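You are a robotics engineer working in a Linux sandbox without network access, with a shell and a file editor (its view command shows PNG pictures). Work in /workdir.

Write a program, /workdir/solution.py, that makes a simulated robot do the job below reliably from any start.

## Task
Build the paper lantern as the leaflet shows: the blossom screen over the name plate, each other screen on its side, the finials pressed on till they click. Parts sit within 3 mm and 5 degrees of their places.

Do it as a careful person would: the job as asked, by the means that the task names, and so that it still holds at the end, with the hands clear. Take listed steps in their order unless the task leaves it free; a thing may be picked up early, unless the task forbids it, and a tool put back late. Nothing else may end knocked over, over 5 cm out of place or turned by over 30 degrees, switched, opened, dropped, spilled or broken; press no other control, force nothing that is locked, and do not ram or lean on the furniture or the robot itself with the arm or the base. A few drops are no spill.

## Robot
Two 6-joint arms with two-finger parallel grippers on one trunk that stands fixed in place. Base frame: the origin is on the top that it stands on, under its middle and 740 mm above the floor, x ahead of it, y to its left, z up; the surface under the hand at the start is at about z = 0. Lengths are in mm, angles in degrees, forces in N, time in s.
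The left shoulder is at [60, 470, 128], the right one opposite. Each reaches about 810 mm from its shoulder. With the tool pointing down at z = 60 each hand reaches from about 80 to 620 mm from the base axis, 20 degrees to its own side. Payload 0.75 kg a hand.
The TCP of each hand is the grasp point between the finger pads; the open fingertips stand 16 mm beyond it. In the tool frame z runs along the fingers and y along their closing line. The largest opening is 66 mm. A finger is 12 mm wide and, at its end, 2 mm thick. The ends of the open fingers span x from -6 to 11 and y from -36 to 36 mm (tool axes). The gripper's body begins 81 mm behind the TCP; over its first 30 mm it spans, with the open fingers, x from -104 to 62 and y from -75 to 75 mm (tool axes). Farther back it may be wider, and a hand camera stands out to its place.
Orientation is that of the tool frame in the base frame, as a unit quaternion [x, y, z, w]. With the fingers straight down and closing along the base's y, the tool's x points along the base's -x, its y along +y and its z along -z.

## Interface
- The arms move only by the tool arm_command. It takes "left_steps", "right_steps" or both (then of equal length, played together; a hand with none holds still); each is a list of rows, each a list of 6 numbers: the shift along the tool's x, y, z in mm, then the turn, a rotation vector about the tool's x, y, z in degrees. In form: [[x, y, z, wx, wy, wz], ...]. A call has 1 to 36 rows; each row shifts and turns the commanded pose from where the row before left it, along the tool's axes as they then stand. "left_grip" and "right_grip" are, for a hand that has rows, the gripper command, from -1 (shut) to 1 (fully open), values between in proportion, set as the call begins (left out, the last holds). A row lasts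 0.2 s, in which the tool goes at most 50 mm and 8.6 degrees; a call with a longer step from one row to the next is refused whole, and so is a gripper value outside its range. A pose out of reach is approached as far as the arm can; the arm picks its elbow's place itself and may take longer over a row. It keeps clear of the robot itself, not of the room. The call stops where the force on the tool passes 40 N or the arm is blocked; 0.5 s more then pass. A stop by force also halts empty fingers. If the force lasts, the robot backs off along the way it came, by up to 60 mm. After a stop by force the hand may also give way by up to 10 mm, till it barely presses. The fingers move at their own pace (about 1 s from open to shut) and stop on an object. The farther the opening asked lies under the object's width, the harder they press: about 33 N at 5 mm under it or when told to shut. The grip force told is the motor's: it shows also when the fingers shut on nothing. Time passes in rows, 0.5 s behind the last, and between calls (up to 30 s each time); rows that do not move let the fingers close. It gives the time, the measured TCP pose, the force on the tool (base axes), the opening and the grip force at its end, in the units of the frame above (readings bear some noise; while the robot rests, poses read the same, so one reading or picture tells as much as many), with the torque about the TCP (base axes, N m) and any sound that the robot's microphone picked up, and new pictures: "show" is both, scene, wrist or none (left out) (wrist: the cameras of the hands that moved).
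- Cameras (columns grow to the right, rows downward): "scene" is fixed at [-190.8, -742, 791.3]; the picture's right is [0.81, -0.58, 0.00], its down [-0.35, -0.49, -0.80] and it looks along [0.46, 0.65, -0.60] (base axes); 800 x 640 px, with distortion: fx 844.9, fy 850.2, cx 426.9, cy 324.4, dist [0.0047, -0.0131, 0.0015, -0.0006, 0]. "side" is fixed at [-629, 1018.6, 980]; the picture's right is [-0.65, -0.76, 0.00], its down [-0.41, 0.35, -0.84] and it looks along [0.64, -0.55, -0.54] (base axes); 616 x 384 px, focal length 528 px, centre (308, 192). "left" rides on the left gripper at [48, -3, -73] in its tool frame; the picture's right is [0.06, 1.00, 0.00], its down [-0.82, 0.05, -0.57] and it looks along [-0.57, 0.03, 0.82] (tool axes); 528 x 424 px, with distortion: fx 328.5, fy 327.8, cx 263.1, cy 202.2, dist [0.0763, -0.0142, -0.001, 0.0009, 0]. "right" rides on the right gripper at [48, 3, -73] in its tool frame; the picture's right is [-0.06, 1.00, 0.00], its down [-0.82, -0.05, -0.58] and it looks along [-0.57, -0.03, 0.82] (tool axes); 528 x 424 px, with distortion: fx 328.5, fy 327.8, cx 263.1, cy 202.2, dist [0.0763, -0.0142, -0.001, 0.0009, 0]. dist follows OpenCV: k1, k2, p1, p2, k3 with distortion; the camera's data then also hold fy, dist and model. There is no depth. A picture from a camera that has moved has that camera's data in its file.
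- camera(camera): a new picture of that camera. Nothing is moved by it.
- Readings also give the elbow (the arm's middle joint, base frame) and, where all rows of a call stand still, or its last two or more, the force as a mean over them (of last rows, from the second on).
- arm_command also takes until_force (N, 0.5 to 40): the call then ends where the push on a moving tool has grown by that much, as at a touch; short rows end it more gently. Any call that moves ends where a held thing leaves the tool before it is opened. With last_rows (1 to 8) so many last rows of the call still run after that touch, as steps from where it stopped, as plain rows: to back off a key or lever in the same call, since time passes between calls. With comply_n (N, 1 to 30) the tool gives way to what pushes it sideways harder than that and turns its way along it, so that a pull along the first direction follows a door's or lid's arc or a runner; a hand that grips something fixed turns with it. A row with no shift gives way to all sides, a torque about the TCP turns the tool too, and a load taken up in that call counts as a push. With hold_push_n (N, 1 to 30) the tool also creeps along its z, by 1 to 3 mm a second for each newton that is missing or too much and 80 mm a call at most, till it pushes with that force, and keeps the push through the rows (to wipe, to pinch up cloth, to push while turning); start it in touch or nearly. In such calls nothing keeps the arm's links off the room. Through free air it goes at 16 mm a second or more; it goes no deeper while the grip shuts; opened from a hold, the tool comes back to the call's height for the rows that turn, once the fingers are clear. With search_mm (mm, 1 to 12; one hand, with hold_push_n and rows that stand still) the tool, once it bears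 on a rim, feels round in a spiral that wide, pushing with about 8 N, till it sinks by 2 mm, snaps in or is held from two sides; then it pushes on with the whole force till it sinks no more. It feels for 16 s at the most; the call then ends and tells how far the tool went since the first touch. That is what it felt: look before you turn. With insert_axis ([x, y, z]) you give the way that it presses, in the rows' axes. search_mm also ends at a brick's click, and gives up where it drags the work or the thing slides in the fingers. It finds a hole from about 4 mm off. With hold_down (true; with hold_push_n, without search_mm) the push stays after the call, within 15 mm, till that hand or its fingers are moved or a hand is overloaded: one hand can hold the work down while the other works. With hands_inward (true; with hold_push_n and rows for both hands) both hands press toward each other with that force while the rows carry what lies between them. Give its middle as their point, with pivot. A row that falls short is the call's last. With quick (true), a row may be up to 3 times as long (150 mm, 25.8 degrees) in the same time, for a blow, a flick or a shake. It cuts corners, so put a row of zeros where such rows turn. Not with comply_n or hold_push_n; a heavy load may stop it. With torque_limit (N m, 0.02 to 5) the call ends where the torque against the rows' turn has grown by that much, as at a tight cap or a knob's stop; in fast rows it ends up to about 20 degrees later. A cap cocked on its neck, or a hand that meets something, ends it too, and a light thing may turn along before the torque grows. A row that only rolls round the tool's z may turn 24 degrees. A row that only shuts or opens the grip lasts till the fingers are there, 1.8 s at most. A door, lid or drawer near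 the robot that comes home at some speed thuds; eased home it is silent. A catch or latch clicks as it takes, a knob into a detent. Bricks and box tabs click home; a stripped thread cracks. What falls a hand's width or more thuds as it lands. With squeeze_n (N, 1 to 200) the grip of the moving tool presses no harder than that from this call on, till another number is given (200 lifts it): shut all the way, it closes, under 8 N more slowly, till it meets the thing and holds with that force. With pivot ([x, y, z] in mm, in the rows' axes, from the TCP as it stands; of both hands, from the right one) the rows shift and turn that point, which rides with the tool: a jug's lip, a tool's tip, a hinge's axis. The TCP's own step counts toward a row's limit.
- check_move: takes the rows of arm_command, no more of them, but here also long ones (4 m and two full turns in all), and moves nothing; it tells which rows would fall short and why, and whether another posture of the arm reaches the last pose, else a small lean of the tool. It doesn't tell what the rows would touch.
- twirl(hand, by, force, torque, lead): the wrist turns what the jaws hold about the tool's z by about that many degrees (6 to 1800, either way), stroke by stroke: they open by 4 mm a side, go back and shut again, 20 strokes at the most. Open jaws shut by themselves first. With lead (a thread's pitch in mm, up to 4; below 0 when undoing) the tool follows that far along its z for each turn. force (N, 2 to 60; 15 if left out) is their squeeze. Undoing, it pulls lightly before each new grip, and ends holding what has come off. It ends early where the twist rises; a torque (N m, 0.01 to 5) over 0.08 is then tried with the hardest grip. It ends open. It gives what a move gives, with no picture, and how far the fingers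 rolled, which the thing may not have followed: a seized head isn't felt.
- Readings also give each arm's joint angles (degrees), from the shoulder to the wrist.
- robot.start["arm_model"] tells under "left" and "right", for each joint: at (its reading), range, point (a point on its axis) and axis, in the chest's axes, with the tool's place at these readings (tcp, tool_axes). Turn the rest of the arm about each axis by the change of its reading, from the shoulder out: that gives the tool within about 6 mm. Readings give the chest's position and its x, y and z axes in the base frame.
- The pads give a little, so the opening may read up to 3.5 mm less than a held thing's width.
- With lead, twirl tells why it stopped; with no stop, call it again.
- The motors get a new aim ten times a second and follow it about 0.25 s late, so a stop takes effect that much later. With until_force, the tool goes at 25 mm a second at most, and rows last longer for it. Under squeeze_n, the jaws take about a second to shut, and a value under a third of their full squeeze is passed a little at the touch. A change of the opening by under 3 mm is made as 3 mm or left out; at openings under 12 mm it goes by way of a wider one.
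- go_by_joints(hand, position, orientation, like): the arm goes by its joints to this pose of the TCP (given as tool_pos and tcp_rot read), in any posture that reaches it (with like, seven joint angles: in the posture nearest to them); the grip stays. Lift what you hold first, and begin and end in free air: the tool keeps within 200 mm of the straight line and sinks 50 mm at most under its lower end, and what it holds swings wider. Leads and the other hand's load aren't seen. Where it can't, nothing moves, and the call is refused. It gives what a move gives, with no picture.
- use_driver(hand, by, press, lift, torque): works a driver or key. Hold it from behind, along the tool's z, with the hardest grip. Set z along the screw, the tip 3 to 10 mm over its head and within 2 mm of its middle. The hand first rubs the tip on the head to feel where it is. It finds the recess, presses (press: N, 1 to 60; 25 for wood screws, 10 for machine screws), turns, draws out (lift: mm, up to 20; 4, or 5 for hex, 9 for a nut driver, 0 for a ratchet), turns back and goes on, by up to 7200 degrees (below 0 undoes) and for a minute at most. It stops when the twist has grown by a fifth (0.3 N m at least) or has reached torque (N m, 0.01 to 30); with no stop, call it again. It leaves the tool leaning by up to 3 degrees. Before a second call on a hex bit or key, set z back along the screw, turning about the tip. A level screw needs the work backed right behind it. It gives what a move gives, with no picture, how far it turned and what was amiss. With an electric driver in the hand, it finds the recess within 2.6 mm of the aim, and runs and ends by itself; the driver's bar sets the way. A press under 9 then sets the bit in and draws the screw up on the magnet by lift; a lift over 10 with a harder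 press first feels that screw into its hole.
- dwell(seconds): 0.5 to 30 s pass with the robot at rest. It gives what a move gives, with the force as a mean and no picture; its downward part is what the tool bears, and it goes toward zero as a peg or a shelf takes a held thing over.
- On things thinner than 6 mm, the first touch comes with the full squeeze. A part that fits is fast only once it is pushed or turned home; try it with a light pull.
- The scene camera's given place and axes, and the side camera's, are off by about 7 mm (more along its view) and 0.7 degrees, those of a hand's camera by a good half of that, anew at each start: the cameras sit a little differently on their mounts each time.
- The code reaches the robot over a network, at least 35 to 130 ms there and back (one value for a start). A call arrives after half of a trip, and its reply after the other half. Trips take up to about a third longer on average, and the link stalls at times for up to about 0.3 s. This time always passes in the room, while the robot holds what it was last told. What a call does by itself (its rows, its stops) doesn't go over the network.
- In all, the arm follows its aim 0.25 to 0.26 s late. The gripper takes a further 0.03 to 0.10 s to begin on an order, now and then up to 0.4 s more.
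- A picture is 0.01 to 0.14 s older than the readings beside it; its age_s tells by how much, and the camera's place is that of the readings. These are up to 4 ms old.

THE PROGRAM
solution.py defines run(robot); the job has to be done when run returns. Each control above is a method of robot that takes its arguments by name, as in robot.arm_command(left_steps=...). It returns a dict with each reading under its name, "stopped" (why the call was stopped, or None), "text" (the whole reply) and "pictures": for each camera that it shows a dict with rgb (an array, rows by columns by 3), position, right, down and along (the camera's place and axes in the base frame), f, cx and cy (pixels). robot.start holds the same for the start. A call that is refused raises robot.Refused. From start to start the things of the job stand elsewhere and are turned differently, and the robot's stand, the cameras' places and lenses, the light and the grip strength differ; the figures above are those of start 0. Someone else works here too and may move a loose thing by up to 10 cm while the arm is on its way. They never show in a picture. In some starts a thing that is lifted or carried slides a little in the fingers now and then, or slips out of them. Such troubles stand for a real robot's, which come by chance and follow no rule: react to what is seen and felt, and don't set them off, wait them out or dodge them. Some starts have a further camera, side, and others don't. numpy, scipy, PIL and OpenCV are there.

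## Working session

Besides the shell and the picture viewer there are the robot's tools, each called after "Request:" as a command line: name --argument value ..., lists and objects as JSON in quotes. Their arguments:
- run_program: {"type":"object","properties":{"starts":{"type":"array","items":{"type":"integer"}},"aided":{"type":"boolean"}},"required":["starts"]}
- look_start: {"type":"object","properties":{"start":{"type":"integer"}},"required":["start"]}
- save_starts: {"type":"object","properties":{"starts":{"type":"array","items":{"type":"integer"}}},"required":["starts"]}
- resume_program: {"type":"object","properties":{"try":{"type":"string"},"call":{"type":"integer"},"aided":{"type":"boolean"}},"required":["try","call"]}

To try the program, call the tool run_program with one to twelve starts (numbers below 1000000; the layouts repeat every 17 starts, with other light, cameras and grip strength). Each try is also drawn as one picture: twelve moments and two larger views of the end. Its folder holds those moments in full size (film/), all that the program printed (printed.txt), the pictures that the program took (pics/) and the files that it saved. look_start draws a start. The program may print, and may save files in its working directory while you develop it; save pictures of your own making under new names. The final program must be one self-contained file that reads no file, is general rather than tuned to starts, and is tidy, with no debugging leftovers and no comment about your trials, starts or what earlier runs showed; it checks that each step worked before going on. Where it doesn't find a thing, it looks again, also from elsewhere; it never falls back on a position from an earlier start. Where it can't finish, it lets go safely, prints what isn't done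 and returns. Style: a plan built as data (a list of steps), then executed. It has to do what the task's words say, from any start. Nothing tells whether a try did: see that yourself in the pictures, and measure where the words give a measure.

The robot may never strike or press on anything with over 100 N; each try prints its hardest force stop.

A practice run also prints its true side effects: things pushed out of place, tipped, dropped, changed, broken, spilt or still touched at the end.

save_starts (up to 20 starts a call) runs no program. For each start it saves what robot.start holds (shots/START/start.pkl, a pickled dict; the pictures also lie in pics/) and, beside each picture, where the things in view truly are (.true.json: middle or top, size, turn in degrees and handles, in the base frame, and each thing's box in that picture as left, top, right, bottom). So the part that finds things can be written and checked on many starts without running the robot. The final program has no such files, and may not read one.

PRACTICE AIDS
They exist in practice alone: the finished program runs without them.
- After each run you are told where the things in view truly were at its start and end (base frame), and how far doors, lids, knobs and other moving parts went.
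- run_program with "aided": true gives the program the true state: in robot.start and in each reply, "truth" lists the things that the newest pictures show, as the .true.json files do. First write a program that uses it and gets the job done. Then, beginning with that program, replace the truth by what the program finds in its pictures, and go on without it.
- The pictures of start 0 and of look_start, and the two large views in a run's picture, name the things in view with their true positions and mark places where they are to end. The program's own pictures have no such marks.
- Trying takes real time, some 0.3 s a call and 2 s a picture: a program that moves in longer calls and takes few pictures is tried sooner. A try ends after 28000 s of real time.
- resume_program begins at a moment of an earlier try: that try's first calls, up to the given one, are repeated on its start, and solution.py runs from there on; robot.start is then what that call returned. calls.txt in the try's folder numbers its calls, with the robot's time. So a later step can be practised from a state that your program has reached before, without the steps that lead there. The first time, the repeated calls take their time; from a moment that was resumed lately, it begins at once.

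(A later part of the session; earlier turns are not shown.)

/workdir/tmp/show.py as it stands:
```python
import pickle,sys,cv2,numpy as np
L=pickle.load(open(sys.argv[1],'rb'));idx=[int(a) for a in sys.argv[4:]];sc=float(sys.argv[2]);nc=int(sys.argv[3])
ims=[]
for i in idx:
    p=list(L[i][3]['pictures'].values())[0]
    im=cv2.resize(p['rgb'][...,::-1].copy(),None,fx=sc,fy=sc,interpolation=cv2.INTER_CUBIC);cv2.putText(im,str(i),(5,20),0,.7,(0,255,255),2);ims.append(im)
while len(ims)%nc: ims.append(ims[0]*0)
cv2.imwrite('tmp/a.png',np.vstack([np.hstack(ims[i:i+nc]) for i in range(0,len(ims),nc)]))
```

Request:
run_program --starts '[1]' --aided true

```text
start 1: the program ran to its end; ended at 175 s after 130 calls; force stops 0; side effects: none; picture: runs/004_start1/film.png
truly, at the start (base frame, mm): lantern base middle [234.0, 127.0, 54.0], turned -90.0 degrees; grooved post middle [185.0, 342.0, 81.0], turned -90.0 degrees; grooved post middle [245.0, 342.0, 81.0], turned 0.0 degrees; grooved post middle [185.0, 287.0, 81.0], turned -90.0 degrees; grooved post middle [245.0, 287.0, 81.0], turned 180.0 degrees; pink blossom screen middle [250.0, -95.0, 59.0], turned -90.0 degrees; green bamboo screen middle [150.0, -95.0, 59.0], turned -90.0 degrees; red leaf screen middle [300.0, -95.0, 59.0], turned -90.0 degrees; blue snowflake screen middle [200.0, -95.0, 59.0], turned -90.0 degrees; crown frame middle [379.0, 315.0, 16.0], turned -93.0 degrees; finial middle [152.0, -219.0, 16.0], turned 174.0 degrees; finial middle [187.0, -282.0, 16.0], turned 174.0 degrees; finial middle [318.0, -196.0, 16.0], turned -179.0 degrees; finial middle [298.0, -292.0, 16.0], turned -167.0 degrees; lantern leaflet middle [606.0, 540.0, 133.0], turned -89.0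 degrees
truly, at the end (base frame, mm): lantern base middle [234.0, 127.0, 54.0], turned -90.0 degrees; grooved post middle [185.0, 342.0, 81.0], turned -90.0 degrees; grooved post middle [245.0, 342.0, 81.0], turned 0.0 degrees; grooved post middle [185.0, 287.0, 81.0], turned -90.0 degrees; grooved post middle [245.0, 287.0, 81.0], turned 180.0 degrees; pink blossom screen middle [250.0, -95.0, 59.0], turned -90.0 degrees; green bamboo screen middle [150.0, -95.0, 59.0], turned -90.0 degrees; red leaf screen middle [300.0, -95.0, 59.0], turned -90.0 degrees; blue snowflake screen middle [200.0, -95.0, 59.0], turned -90.0 degrees; crown frame middle [379.0, 315.0, 16.0], turned -93.0 degrees; finial middle [152.0, -219.0, 16.0], turned 174.0 degrees; finial middle [187.0, -282.0, 16.0], turned 174.0 degrees; finial middle [318.0, -196.0, 16.0], turned -179.0 degrees; finial middle [298.0, -292.0, 16.0], turned -167.0 degrees; lantern leaflet middle [606.0, 540.0, 133.0], turned -89.0 degrees
eft t 129.7 cmd [440. 100. 230.] err [-4.4 28.8 -0.7] [ 0.36 -0.33  0.22] F [-3.1, 2.0, -1.6] None
left t 134.1 cmd [440. 100. 230.] err [-4.9 28.  -1.6] [ 0.34 -0.34  0.11] F [-2.8, 2.8, -1.2] None
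left t 137.7 cmd [440. 100. 230.] err [-5.2 27.2 -1.3] [ 0.55 -0.19  0.16] F [-2.0, 1.8, 0.6] None
left t 139.3 cmd [440. 100. 120.] err [-4. 26. -9.] [1.04 0.19 0.16] F [3.1, -2.4, 0.6] None
left t 140.6 cmd [440. 100. 230.] err [-5.8 27.5 -1.9] [ 0.5  -0.29  0.41] F [-4.4, 3.1, -3.1] None
left t 142.0 cmd [230.  60. 230.] err [ 84.4  40.7 -10.8] [ 1.35  0.28 -0.26] F [2.9, -4.6, 1.9] None
left t 145.7 cmd [230.  60. 230.] err [ 84.5  42.1 -10.5] [ 1.26  0.11 -0.11] F [1.2, -1.8, 0.3] None
left t 148.7 cmd [230.  60. 230.] err [ 84.9  42.3 -10.9] [ 1.48  0.19 -0.67] F [3.7, -2.8, 0.7] None
left t 149.9 cmd [230.  60. 200.] err [85.  43.6 -9.3] [ 1.33  0.05 -0.41] F [2.5, -3.4, 1.2] None
left t 150.8 cmd [230.  60. 230.] err [ 83.7  44.6 -16.4] [ 1.73  0.43 -0.61] F [0.1, -0.9, -1.4] None
left t 153.1 cmd [130. 330. 230.] err [87.9 44.1 -0.8] [ 0.1  -0.67 -0.27] F [1.2, -0.5, 0.6] None
left t 156.1 cmd [130. 330. 230.] err [83.2 46.  -3.6] [-0.11  0.    0.23] F [-0.9, 0.9, -0.9] None
left t 157.1 cmd [130. 330. 230.] err [83.4 45.9 -3.9] [ 0.21 -0.6  -0.25] F [-0.8, 0.4, -1.4] None
left t 158.4 cmd [130. 330. 200.] err [84.2 45.3  0.1] [-0.13 -1.05 -0.22] F [-0.4, -1.2, 1.4] None
left t 159.3 cmd [130. 330. 230.] err [83.6 45.5 -5.1] [ 0.09 -0.48 -0.24] F [-1.5, 0.9, -1.7] None
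left t 160.9 cmd [300. 420. 230.] err [82.6 42.1 -2.5] [-0.36 -0.13 -0.2 ] F [-2.3, 0.9, -1.0] None
left t 161.9 cmd [300. 420. 230.] err [86.9 43.4 -4.9] [-0.23  0.57 -0.34] F [3.8, -0.3, 1.2] None
left t 163.8 cmd [300. 420. 230.] err [86.9 43.6 -4.3] [-0.17  0.52 -0.33] F [2.8, -0.7, 1.0] None
left t 165.4 cmd [300. 420. 130.] err [86.3 44.4  2.3] [-0.19 -0.57 -0.53] F [1.1, -0.3, 1.7] None
left t 166.8 cmd [300. 420. 230.] err [ 85.2  44.1 -11.3] [-0.54  0.78 -0.59] F [-0.1, 0.6, -1.2] None
left t 167.6 cmd [330. 420. 230.] err [82.  45.1 -5. ] [-0.37 -0.01 -0.31] F [-3.0, 0.7, -1.9] None
left t 169.4 cmd [330. 420. 230.] err [83.3 44.7 -2.5] [-0.34 -0.34 -0.23] F [-2.9, -0.2, -2.1] None
left t 172.8 cmd [330. 420. 230.] err [84.2 43.5 -2.7] [-0.18  0.11 -0.2 ] F [-4.5, 0.0, -1.7] None
left t 174.2 cmd [330. 420. 150.] err [86.8 43.4  2. ] [-0.16 -0.43  0.07] F [0.9, -0.5, 2.0] None
left t 175.4 cmd [330. 420. 230.] err [ 86.   43.5 -10. ] [-0.41  1.07 -0.19] F [0.7, 0.3, -1.4] None
```

```bash
cd /workdir; d=$(ls -d runs/*start1 | tail -1); echo $d; python3 tmp/show.py $d/log.pkl 1.25 3 12 13 14 15 16 17 6 8 10
```

```text
runs/004_start1
```

View /workdir/tmp/a.png

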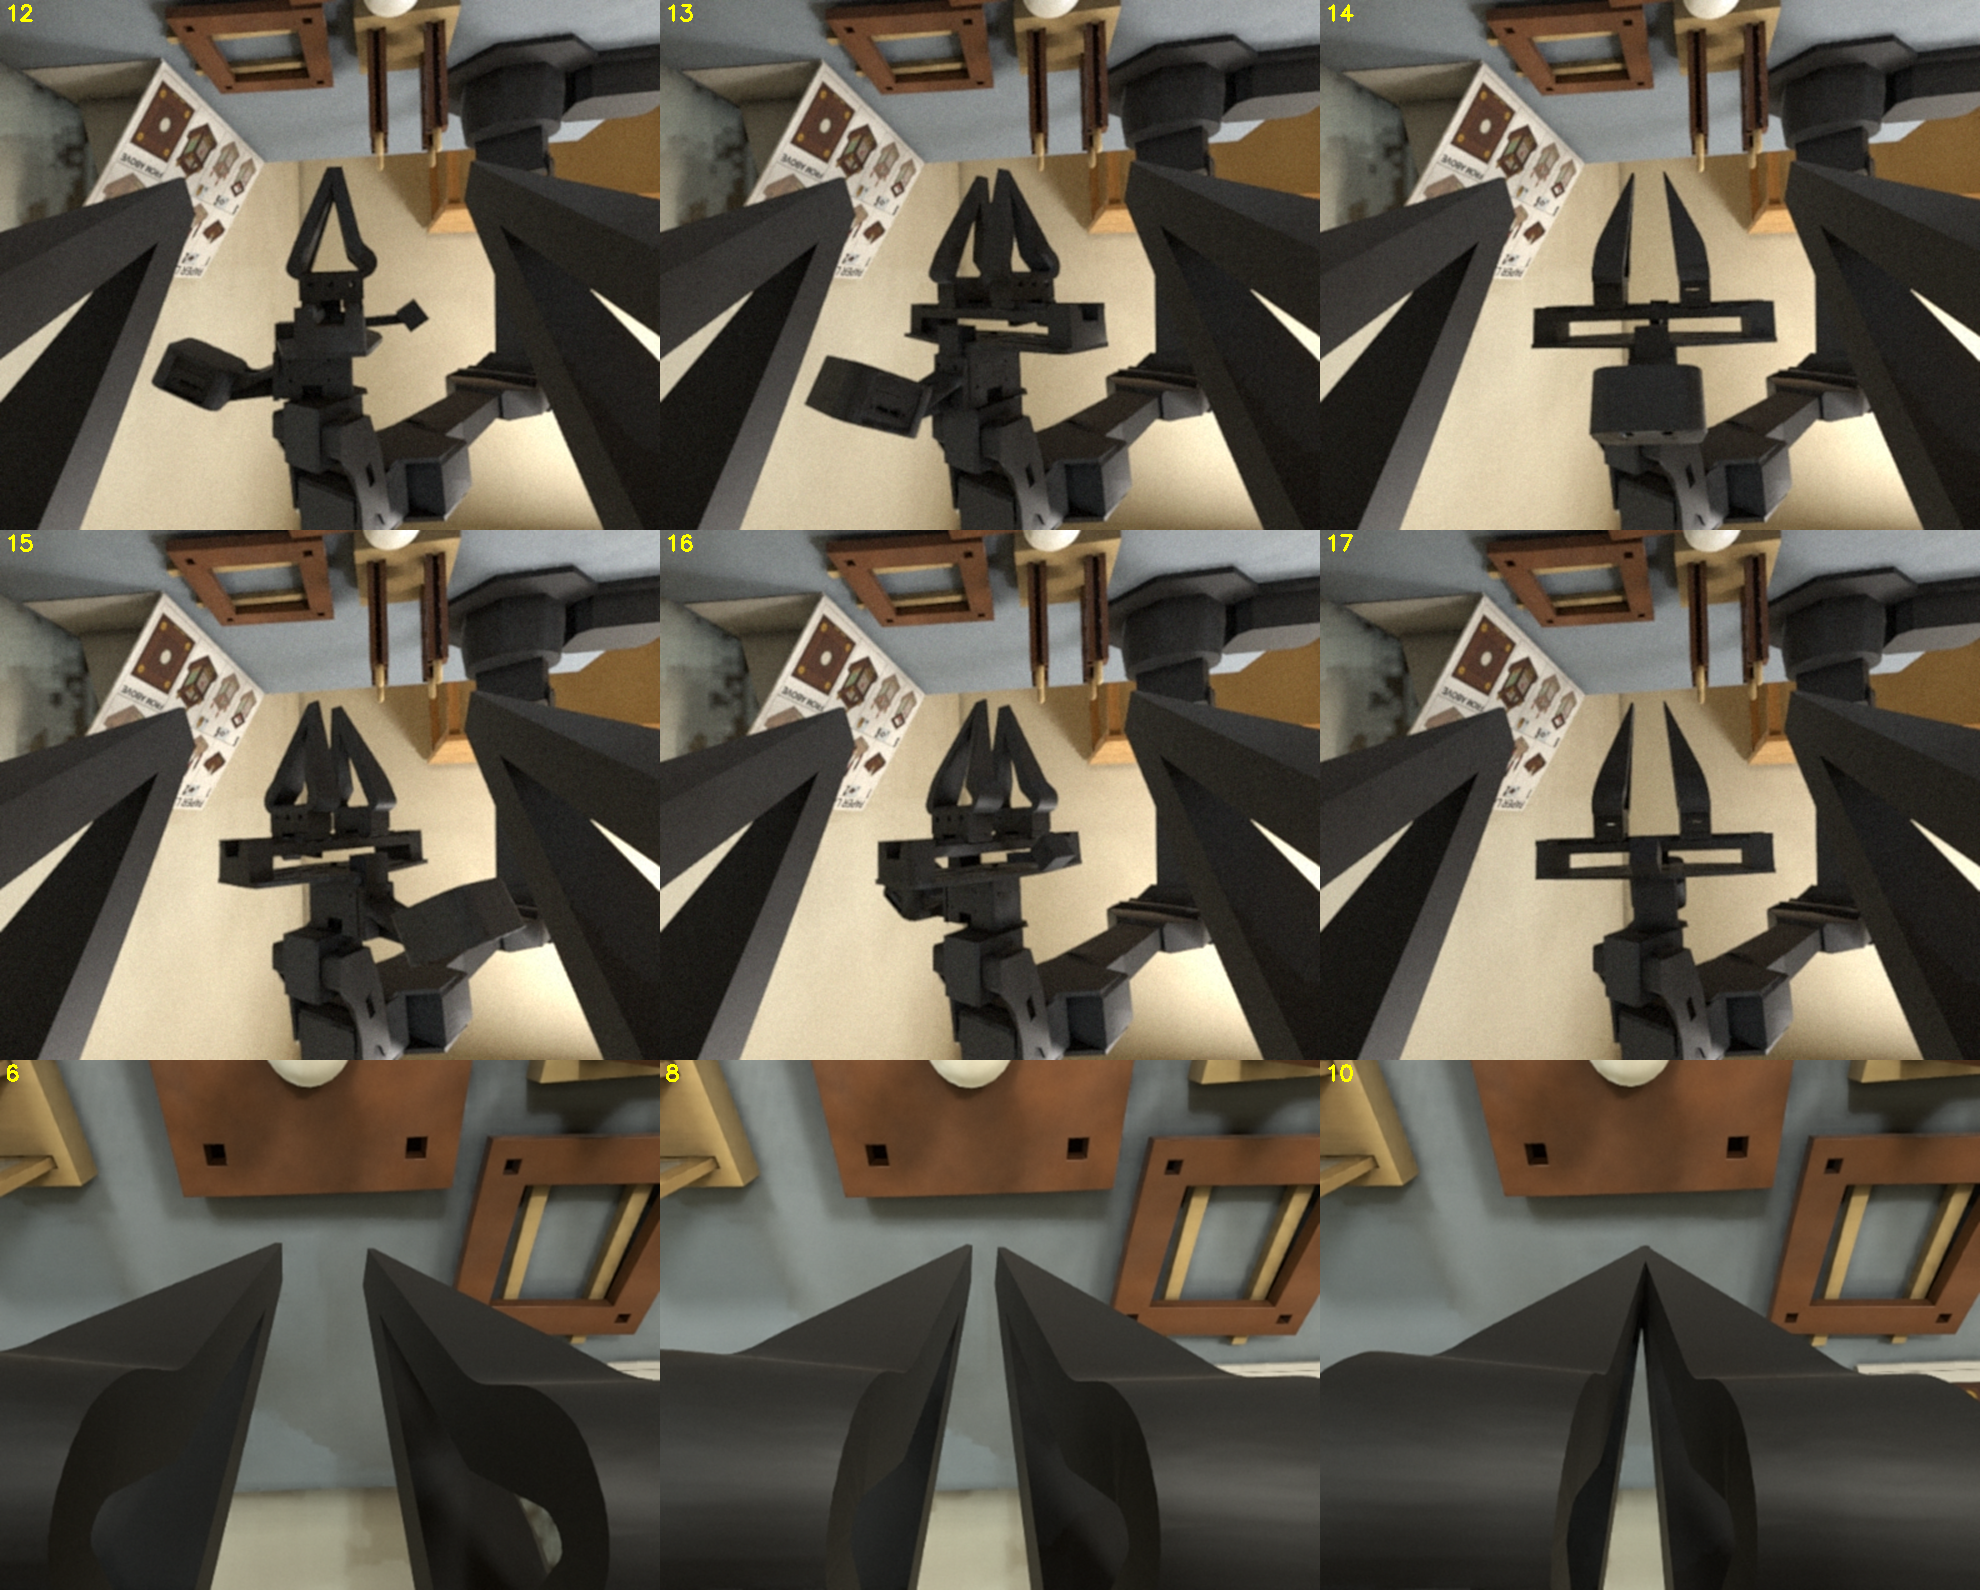

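```bash
cd /workdir; grep -n "^left" runs/004_start1/printed.txt | sed -n 15,42p | cut -c1-150; head -5 runs/004_start1/calls.txt | cut -c1-400; python3 -c "
import pickle
L=pickle.load(open('runs/004_start1/log.pkl','rb'))
for i in [29,30,31]: print(L[i][2]['text'][:1500]);print()
print([ (l[2]['left_finger_gap'],l[2]['right_finger_gap']) for l in L[:12:2]])
"; python3 tmp/show.py runs/004_start1/log.pkl 1 4 18 19 20 21 22 23 24 25 26 27 28 29
```

```text
30:left t 59.0 cmd [330. 380. 260.] err [ 0.8 -2.3  1.3] [0.11 0.   0.  ] F [2.5, -1.2, 1.3] None
56:left t 93.5 cmd [330. 380. 230.] err [-0.8  0.   2.1] [ 0.23  0.34 -0.11] F [2.4, -1.3, 0.9] None
57:left t 95.1 cmd [330. 200. 230.] err [-2.9  3.3 -1.2] [ 0.23 -0.23  0.  ] F [-2.9, 2.6, -2.6] None
58:left t 95.9 cmd [330. 200. 230.] err [-1.8  2.3 -0.6] [ 0.23 -0.23  0.11] F [-2.0, 2.6, -1.8] None
59:left t 99.5 cmd [330. 200. 230.] err [-0.8  1.5 -0.6] [ 0.41 -0.03  0.41] F [-1.4, 1.8, -0.9] None
60:left t 100.8 cmd [330. 200. 230.] err [-0.7  1.4 -0.5] [ 0.41 -0.03  0.41] F [-1.4, 1.9, -1.0] None
61:left t 101.7 cmd [330. 200. 230.] err [-0.7  1.3 -0.4] [ 0.41 -0.03  0.41] F [-1.2, 1.4, -1.3] None
62:left t 103.3 cmd [150. 250. 230.] err [ 1.5 -1.4 -0.6] [ 0.03 -0.51  0.1 ] F [1.0, -2.0, 1.6] None
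63:left t 107.0 cmd [150. 250. 230.] err [ 0.1  0.1 -1.4] [ 0.57 -0.69 -0.34] F [1.0, -1.2, 1.2] None
64:left t 109.0 cmd [150. 250. 230.] err [-1.2  2.4 -2.7] [ 0.26 -0.64  0.31] F [-1.2, 2.4, -1.8] None
65:left t 110.2 cmd [150. 250. 230.] err [-1.2  2.4 -2.3] [ 0.4  -0.58  0.2 ] F [-0.1, 1.8, -3.0] None
66:left t 111.1 cmd [150. 250. 230.] err [-1.3  2.3 -2.3] [ 0.36 -0.68  0.2 ] F [-1.0, 2.6, -1.4] None
67:left t 112.7 cmd [300. 330. 230.] err [-3.4  1.  -1.2] [0.33 0.1  0.1 ] F [-2.3, 1.2, -1.1] None
68:left t 114.7 cmd [300. 330. 230.] err [ 0.  -0.4 -1.1] [ 0.57  0.11 -0.34] F [2.7, -1.9, 1.8] None
69:left t 115.9 cmd [300. 330. 230.] err [-2.   1.3 -1. ] [ 0.29 -0.55  0.3 ] F [-2.4, 1.0, -1.3] None
70:left t 117.2 cmd [300. 330. 230.] err [-2.2  1.1 -0.8] [ 0.27 -0.42  0.19] F [-1.9, 2.0, -0.9] None
71:left t 118.1 cmd [300. 330. 230.] err [-2.1  1.  -0.7] [ 0.27 -0.42  0.19] F [-2.4, 1.6, -1.2] None
72:left t 119.7 cmd [420. 200. 230.] err [0.2 3.  1.6] [ 0.53 -0.19  0.37] F [-4.9, 2.7, -1.9] None
73:left t 120.9 cmd [420. 200. 230.] err [ 2.  -0.9 -7. ] [ 0.92  1.03 -0.11] F [4.6, -4.0, 1.7] None
74:left t 125.4 cmd [420. 200. 230.] err [-0.7  0.9  0. ] [ 0.37 -0.21  0.43] F [-4.7, 2.6, -2.6] None
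75:left t 127.0 cmd [420. 200. 120.] err [0.3 0.1 4.1] [-0.08 -0.59  0.05] F [0.4, -0.2, 2.1] None
76:left t 128.3 cmd [420. 200. 230.] err [  0.    2.5 -11.6] [0.9  0.77 0.18] F [0.6, 1.0, -1.2] None
77:left t 129.7 cmd [440. 100. 230.] err [-4.4 28.8 -0.7] [ 0.36 -0.33  0.22] F [-3.1, 2.0, -1.6] None
78:left t 134.1 cmd [440. 100. 230.] err [-4.9 28.  -1.6] [ 0.34 -0.34  0.11] F [-2.8, 2.8, -1.2] None
79:left t 137.7 cmd [440. 100. 230.] err [-5.2 27.2 -1.3] [ 0.55 -0.19  0.16] F [-2.0, 1.8, 0.6] None
80:left t 139.3 cmd [440. 100. 120.] err [-4. 26. -9.] [1.04 0.19 0.16] F [3.1, -2.4, 0.6] None
81:left t 140.6 cmd [440. 100. 230.] err [-5.8 27.5 -1.9] [ 0.5  -0.29  0.41] F [-4.4, 3.1, -3.1] None
82:left t 142.0 cmd [230.  60. 230.] err [ 84.4  40.7 -10.8] [ 1.35  0.28 -0.26] F [2.9, -4.6, 1.9] None
1 1.5 s arm_command
2 4.1 s arm_command
3 5.9 s arm_command
4 7.7 s arm_command
5 7.8 s camera
t: 127.0
left_tool_pos: [420.3, 200.1, 124.1]
left_tcp_rot: [0.952, 0.255, -0.163, 0.047]
left_ft_force: [0.4, -0.2, 2.1]
left_mean force: [0.56, -0.2, 1.14]
left_torque: [0.03, 0.1, -0.01]
left_finger_gap: 65.3
left_grasp_force: 0.1
left_joint angles: [29.4, 26.0, 0.0, 75.3, 16.9, 88.5, -122.5]
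left_elbow: [221.1, 378.9, 371.8]
right_tool_pos: [276.6, -127.8, 405.9]
right_tcp_rot: [-0.038, 0.984, 0.17, 0.049]
right_ft_force: [0.1, 0.2, 0.0]
right_mean force: [-0.52, -0.64, -0.46]
right_torque: [0.01, -0.04, 0.01]
right_finger_gap: 66.1
right_grasp_force: 0.1
right_joint angles: [54.0, 7.1, 0.0, 47.3, 7.8, 106.6, 53.1]
right_elbow: [116.0, -391.9, 418.2]
left joints allow a turn about the tool's z of: [50.0, -290.0]
chest position: [0.1, -0.2, 128.0]
chest axes: [[1.0, 0.0, 0.0], [0.0, 1.0, 0.0], [0.0, 0.0, 1.0]]

t: 139.3
left_tool_pos: [436.0, 126.0, 111.0]
left_tcp_rot: [0.867, -0.499, -0.006, -0.007]
left_ft_force: [3.1, -2.4, 0.6]
left_mean force: [3.82, -3.59, 0.37]
left_torque: [0.07, 0.09, 0.0]
left_finger_gap: 65.3
left_grasp_force: 0.0
left_joint angles: [42.7, 33.3, 0.0, 63.4, -0.5, 84.0, 162.9]
left_elbow: [218.0, 325.0, 346.2]
right_tool_pos: [276.6, -127.6, 405.8]
right_tcp_rot: [-0.038, 0.984, 0.169, 0.049]
right_ft_force: [-0.6, -0.4, -0.6]
right_mean force: [-0.18, 0.09, -0.25]
right_torque: [0.04, -0.01, -0.01]
right_finger_gap: 66.1
right_grasp_force: 0.1
right_joint angles: [54.0, 7.1, 0.0, 47.3, 7.8, 106.6, 53.1]
right_elbow: [117.1, -391.9, 418.0]
left joints allow a turn about the tool's z of: [330.0, -10.0]
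chest position: [0.1, -0.2, 128.0]
chest axes: [[1.0, 0.0, 0.0], [0.0, 1.0, 0.0], [0.0, 0.0, 1.0]]

t: 149.9
left_tool_pos: [315.0, 103.6, 190.7]
left_tcp_rot: [-0.703, 0.708, -0.053, -0.054]
left_ft_force: [2.5, -3.4, 1.2]
left_mean force: [2.69, -4.09, 0.66]
left_torque: [0.11, 0.02, 0.01]
left_finger_gap: 65.3
left_grasp_force: 0.1
left_joint angles: [52.8, 12.5, 0.0, 81.3, 5.5, 79.4, 141.6]
left_elbow: [134.0, 372.1, 407.8]
right_tool_pos: [276.7, -127.5, 405.6]
right_tcp_rot: [-0.037, 0.984, 0.169, 0.048]
right_ft_force: [-0.3, -0.2, -0.5]
right_mean force: [-0.08, -0.4, -0.1]
right_torque: [0.02, -0.03, 0.02]
right_finger_gap: 66.1
right_grasp_force: 0.0
right_joint angles: [54.0, 7.1, 0.0, 47.3, 7.8, 106.6, 53.1]
right_elbow: [117.1, -391.9, 418.0]
left joints allow a turn about the tool's z of: [310.0, -30.0]
chest position: [0.1, -0.2, 128.0]
chest axes: [[1.0, 0.0, 0.0], [0.0, 1.0, 0.0], [0.0, 0.0, 1.0]]

[(66.1, 66.1), (50.0, 66.1), (32.9, 50.0), (20.0, 32.9), (5.9, 20.0), (0.0, 5.9)]
```

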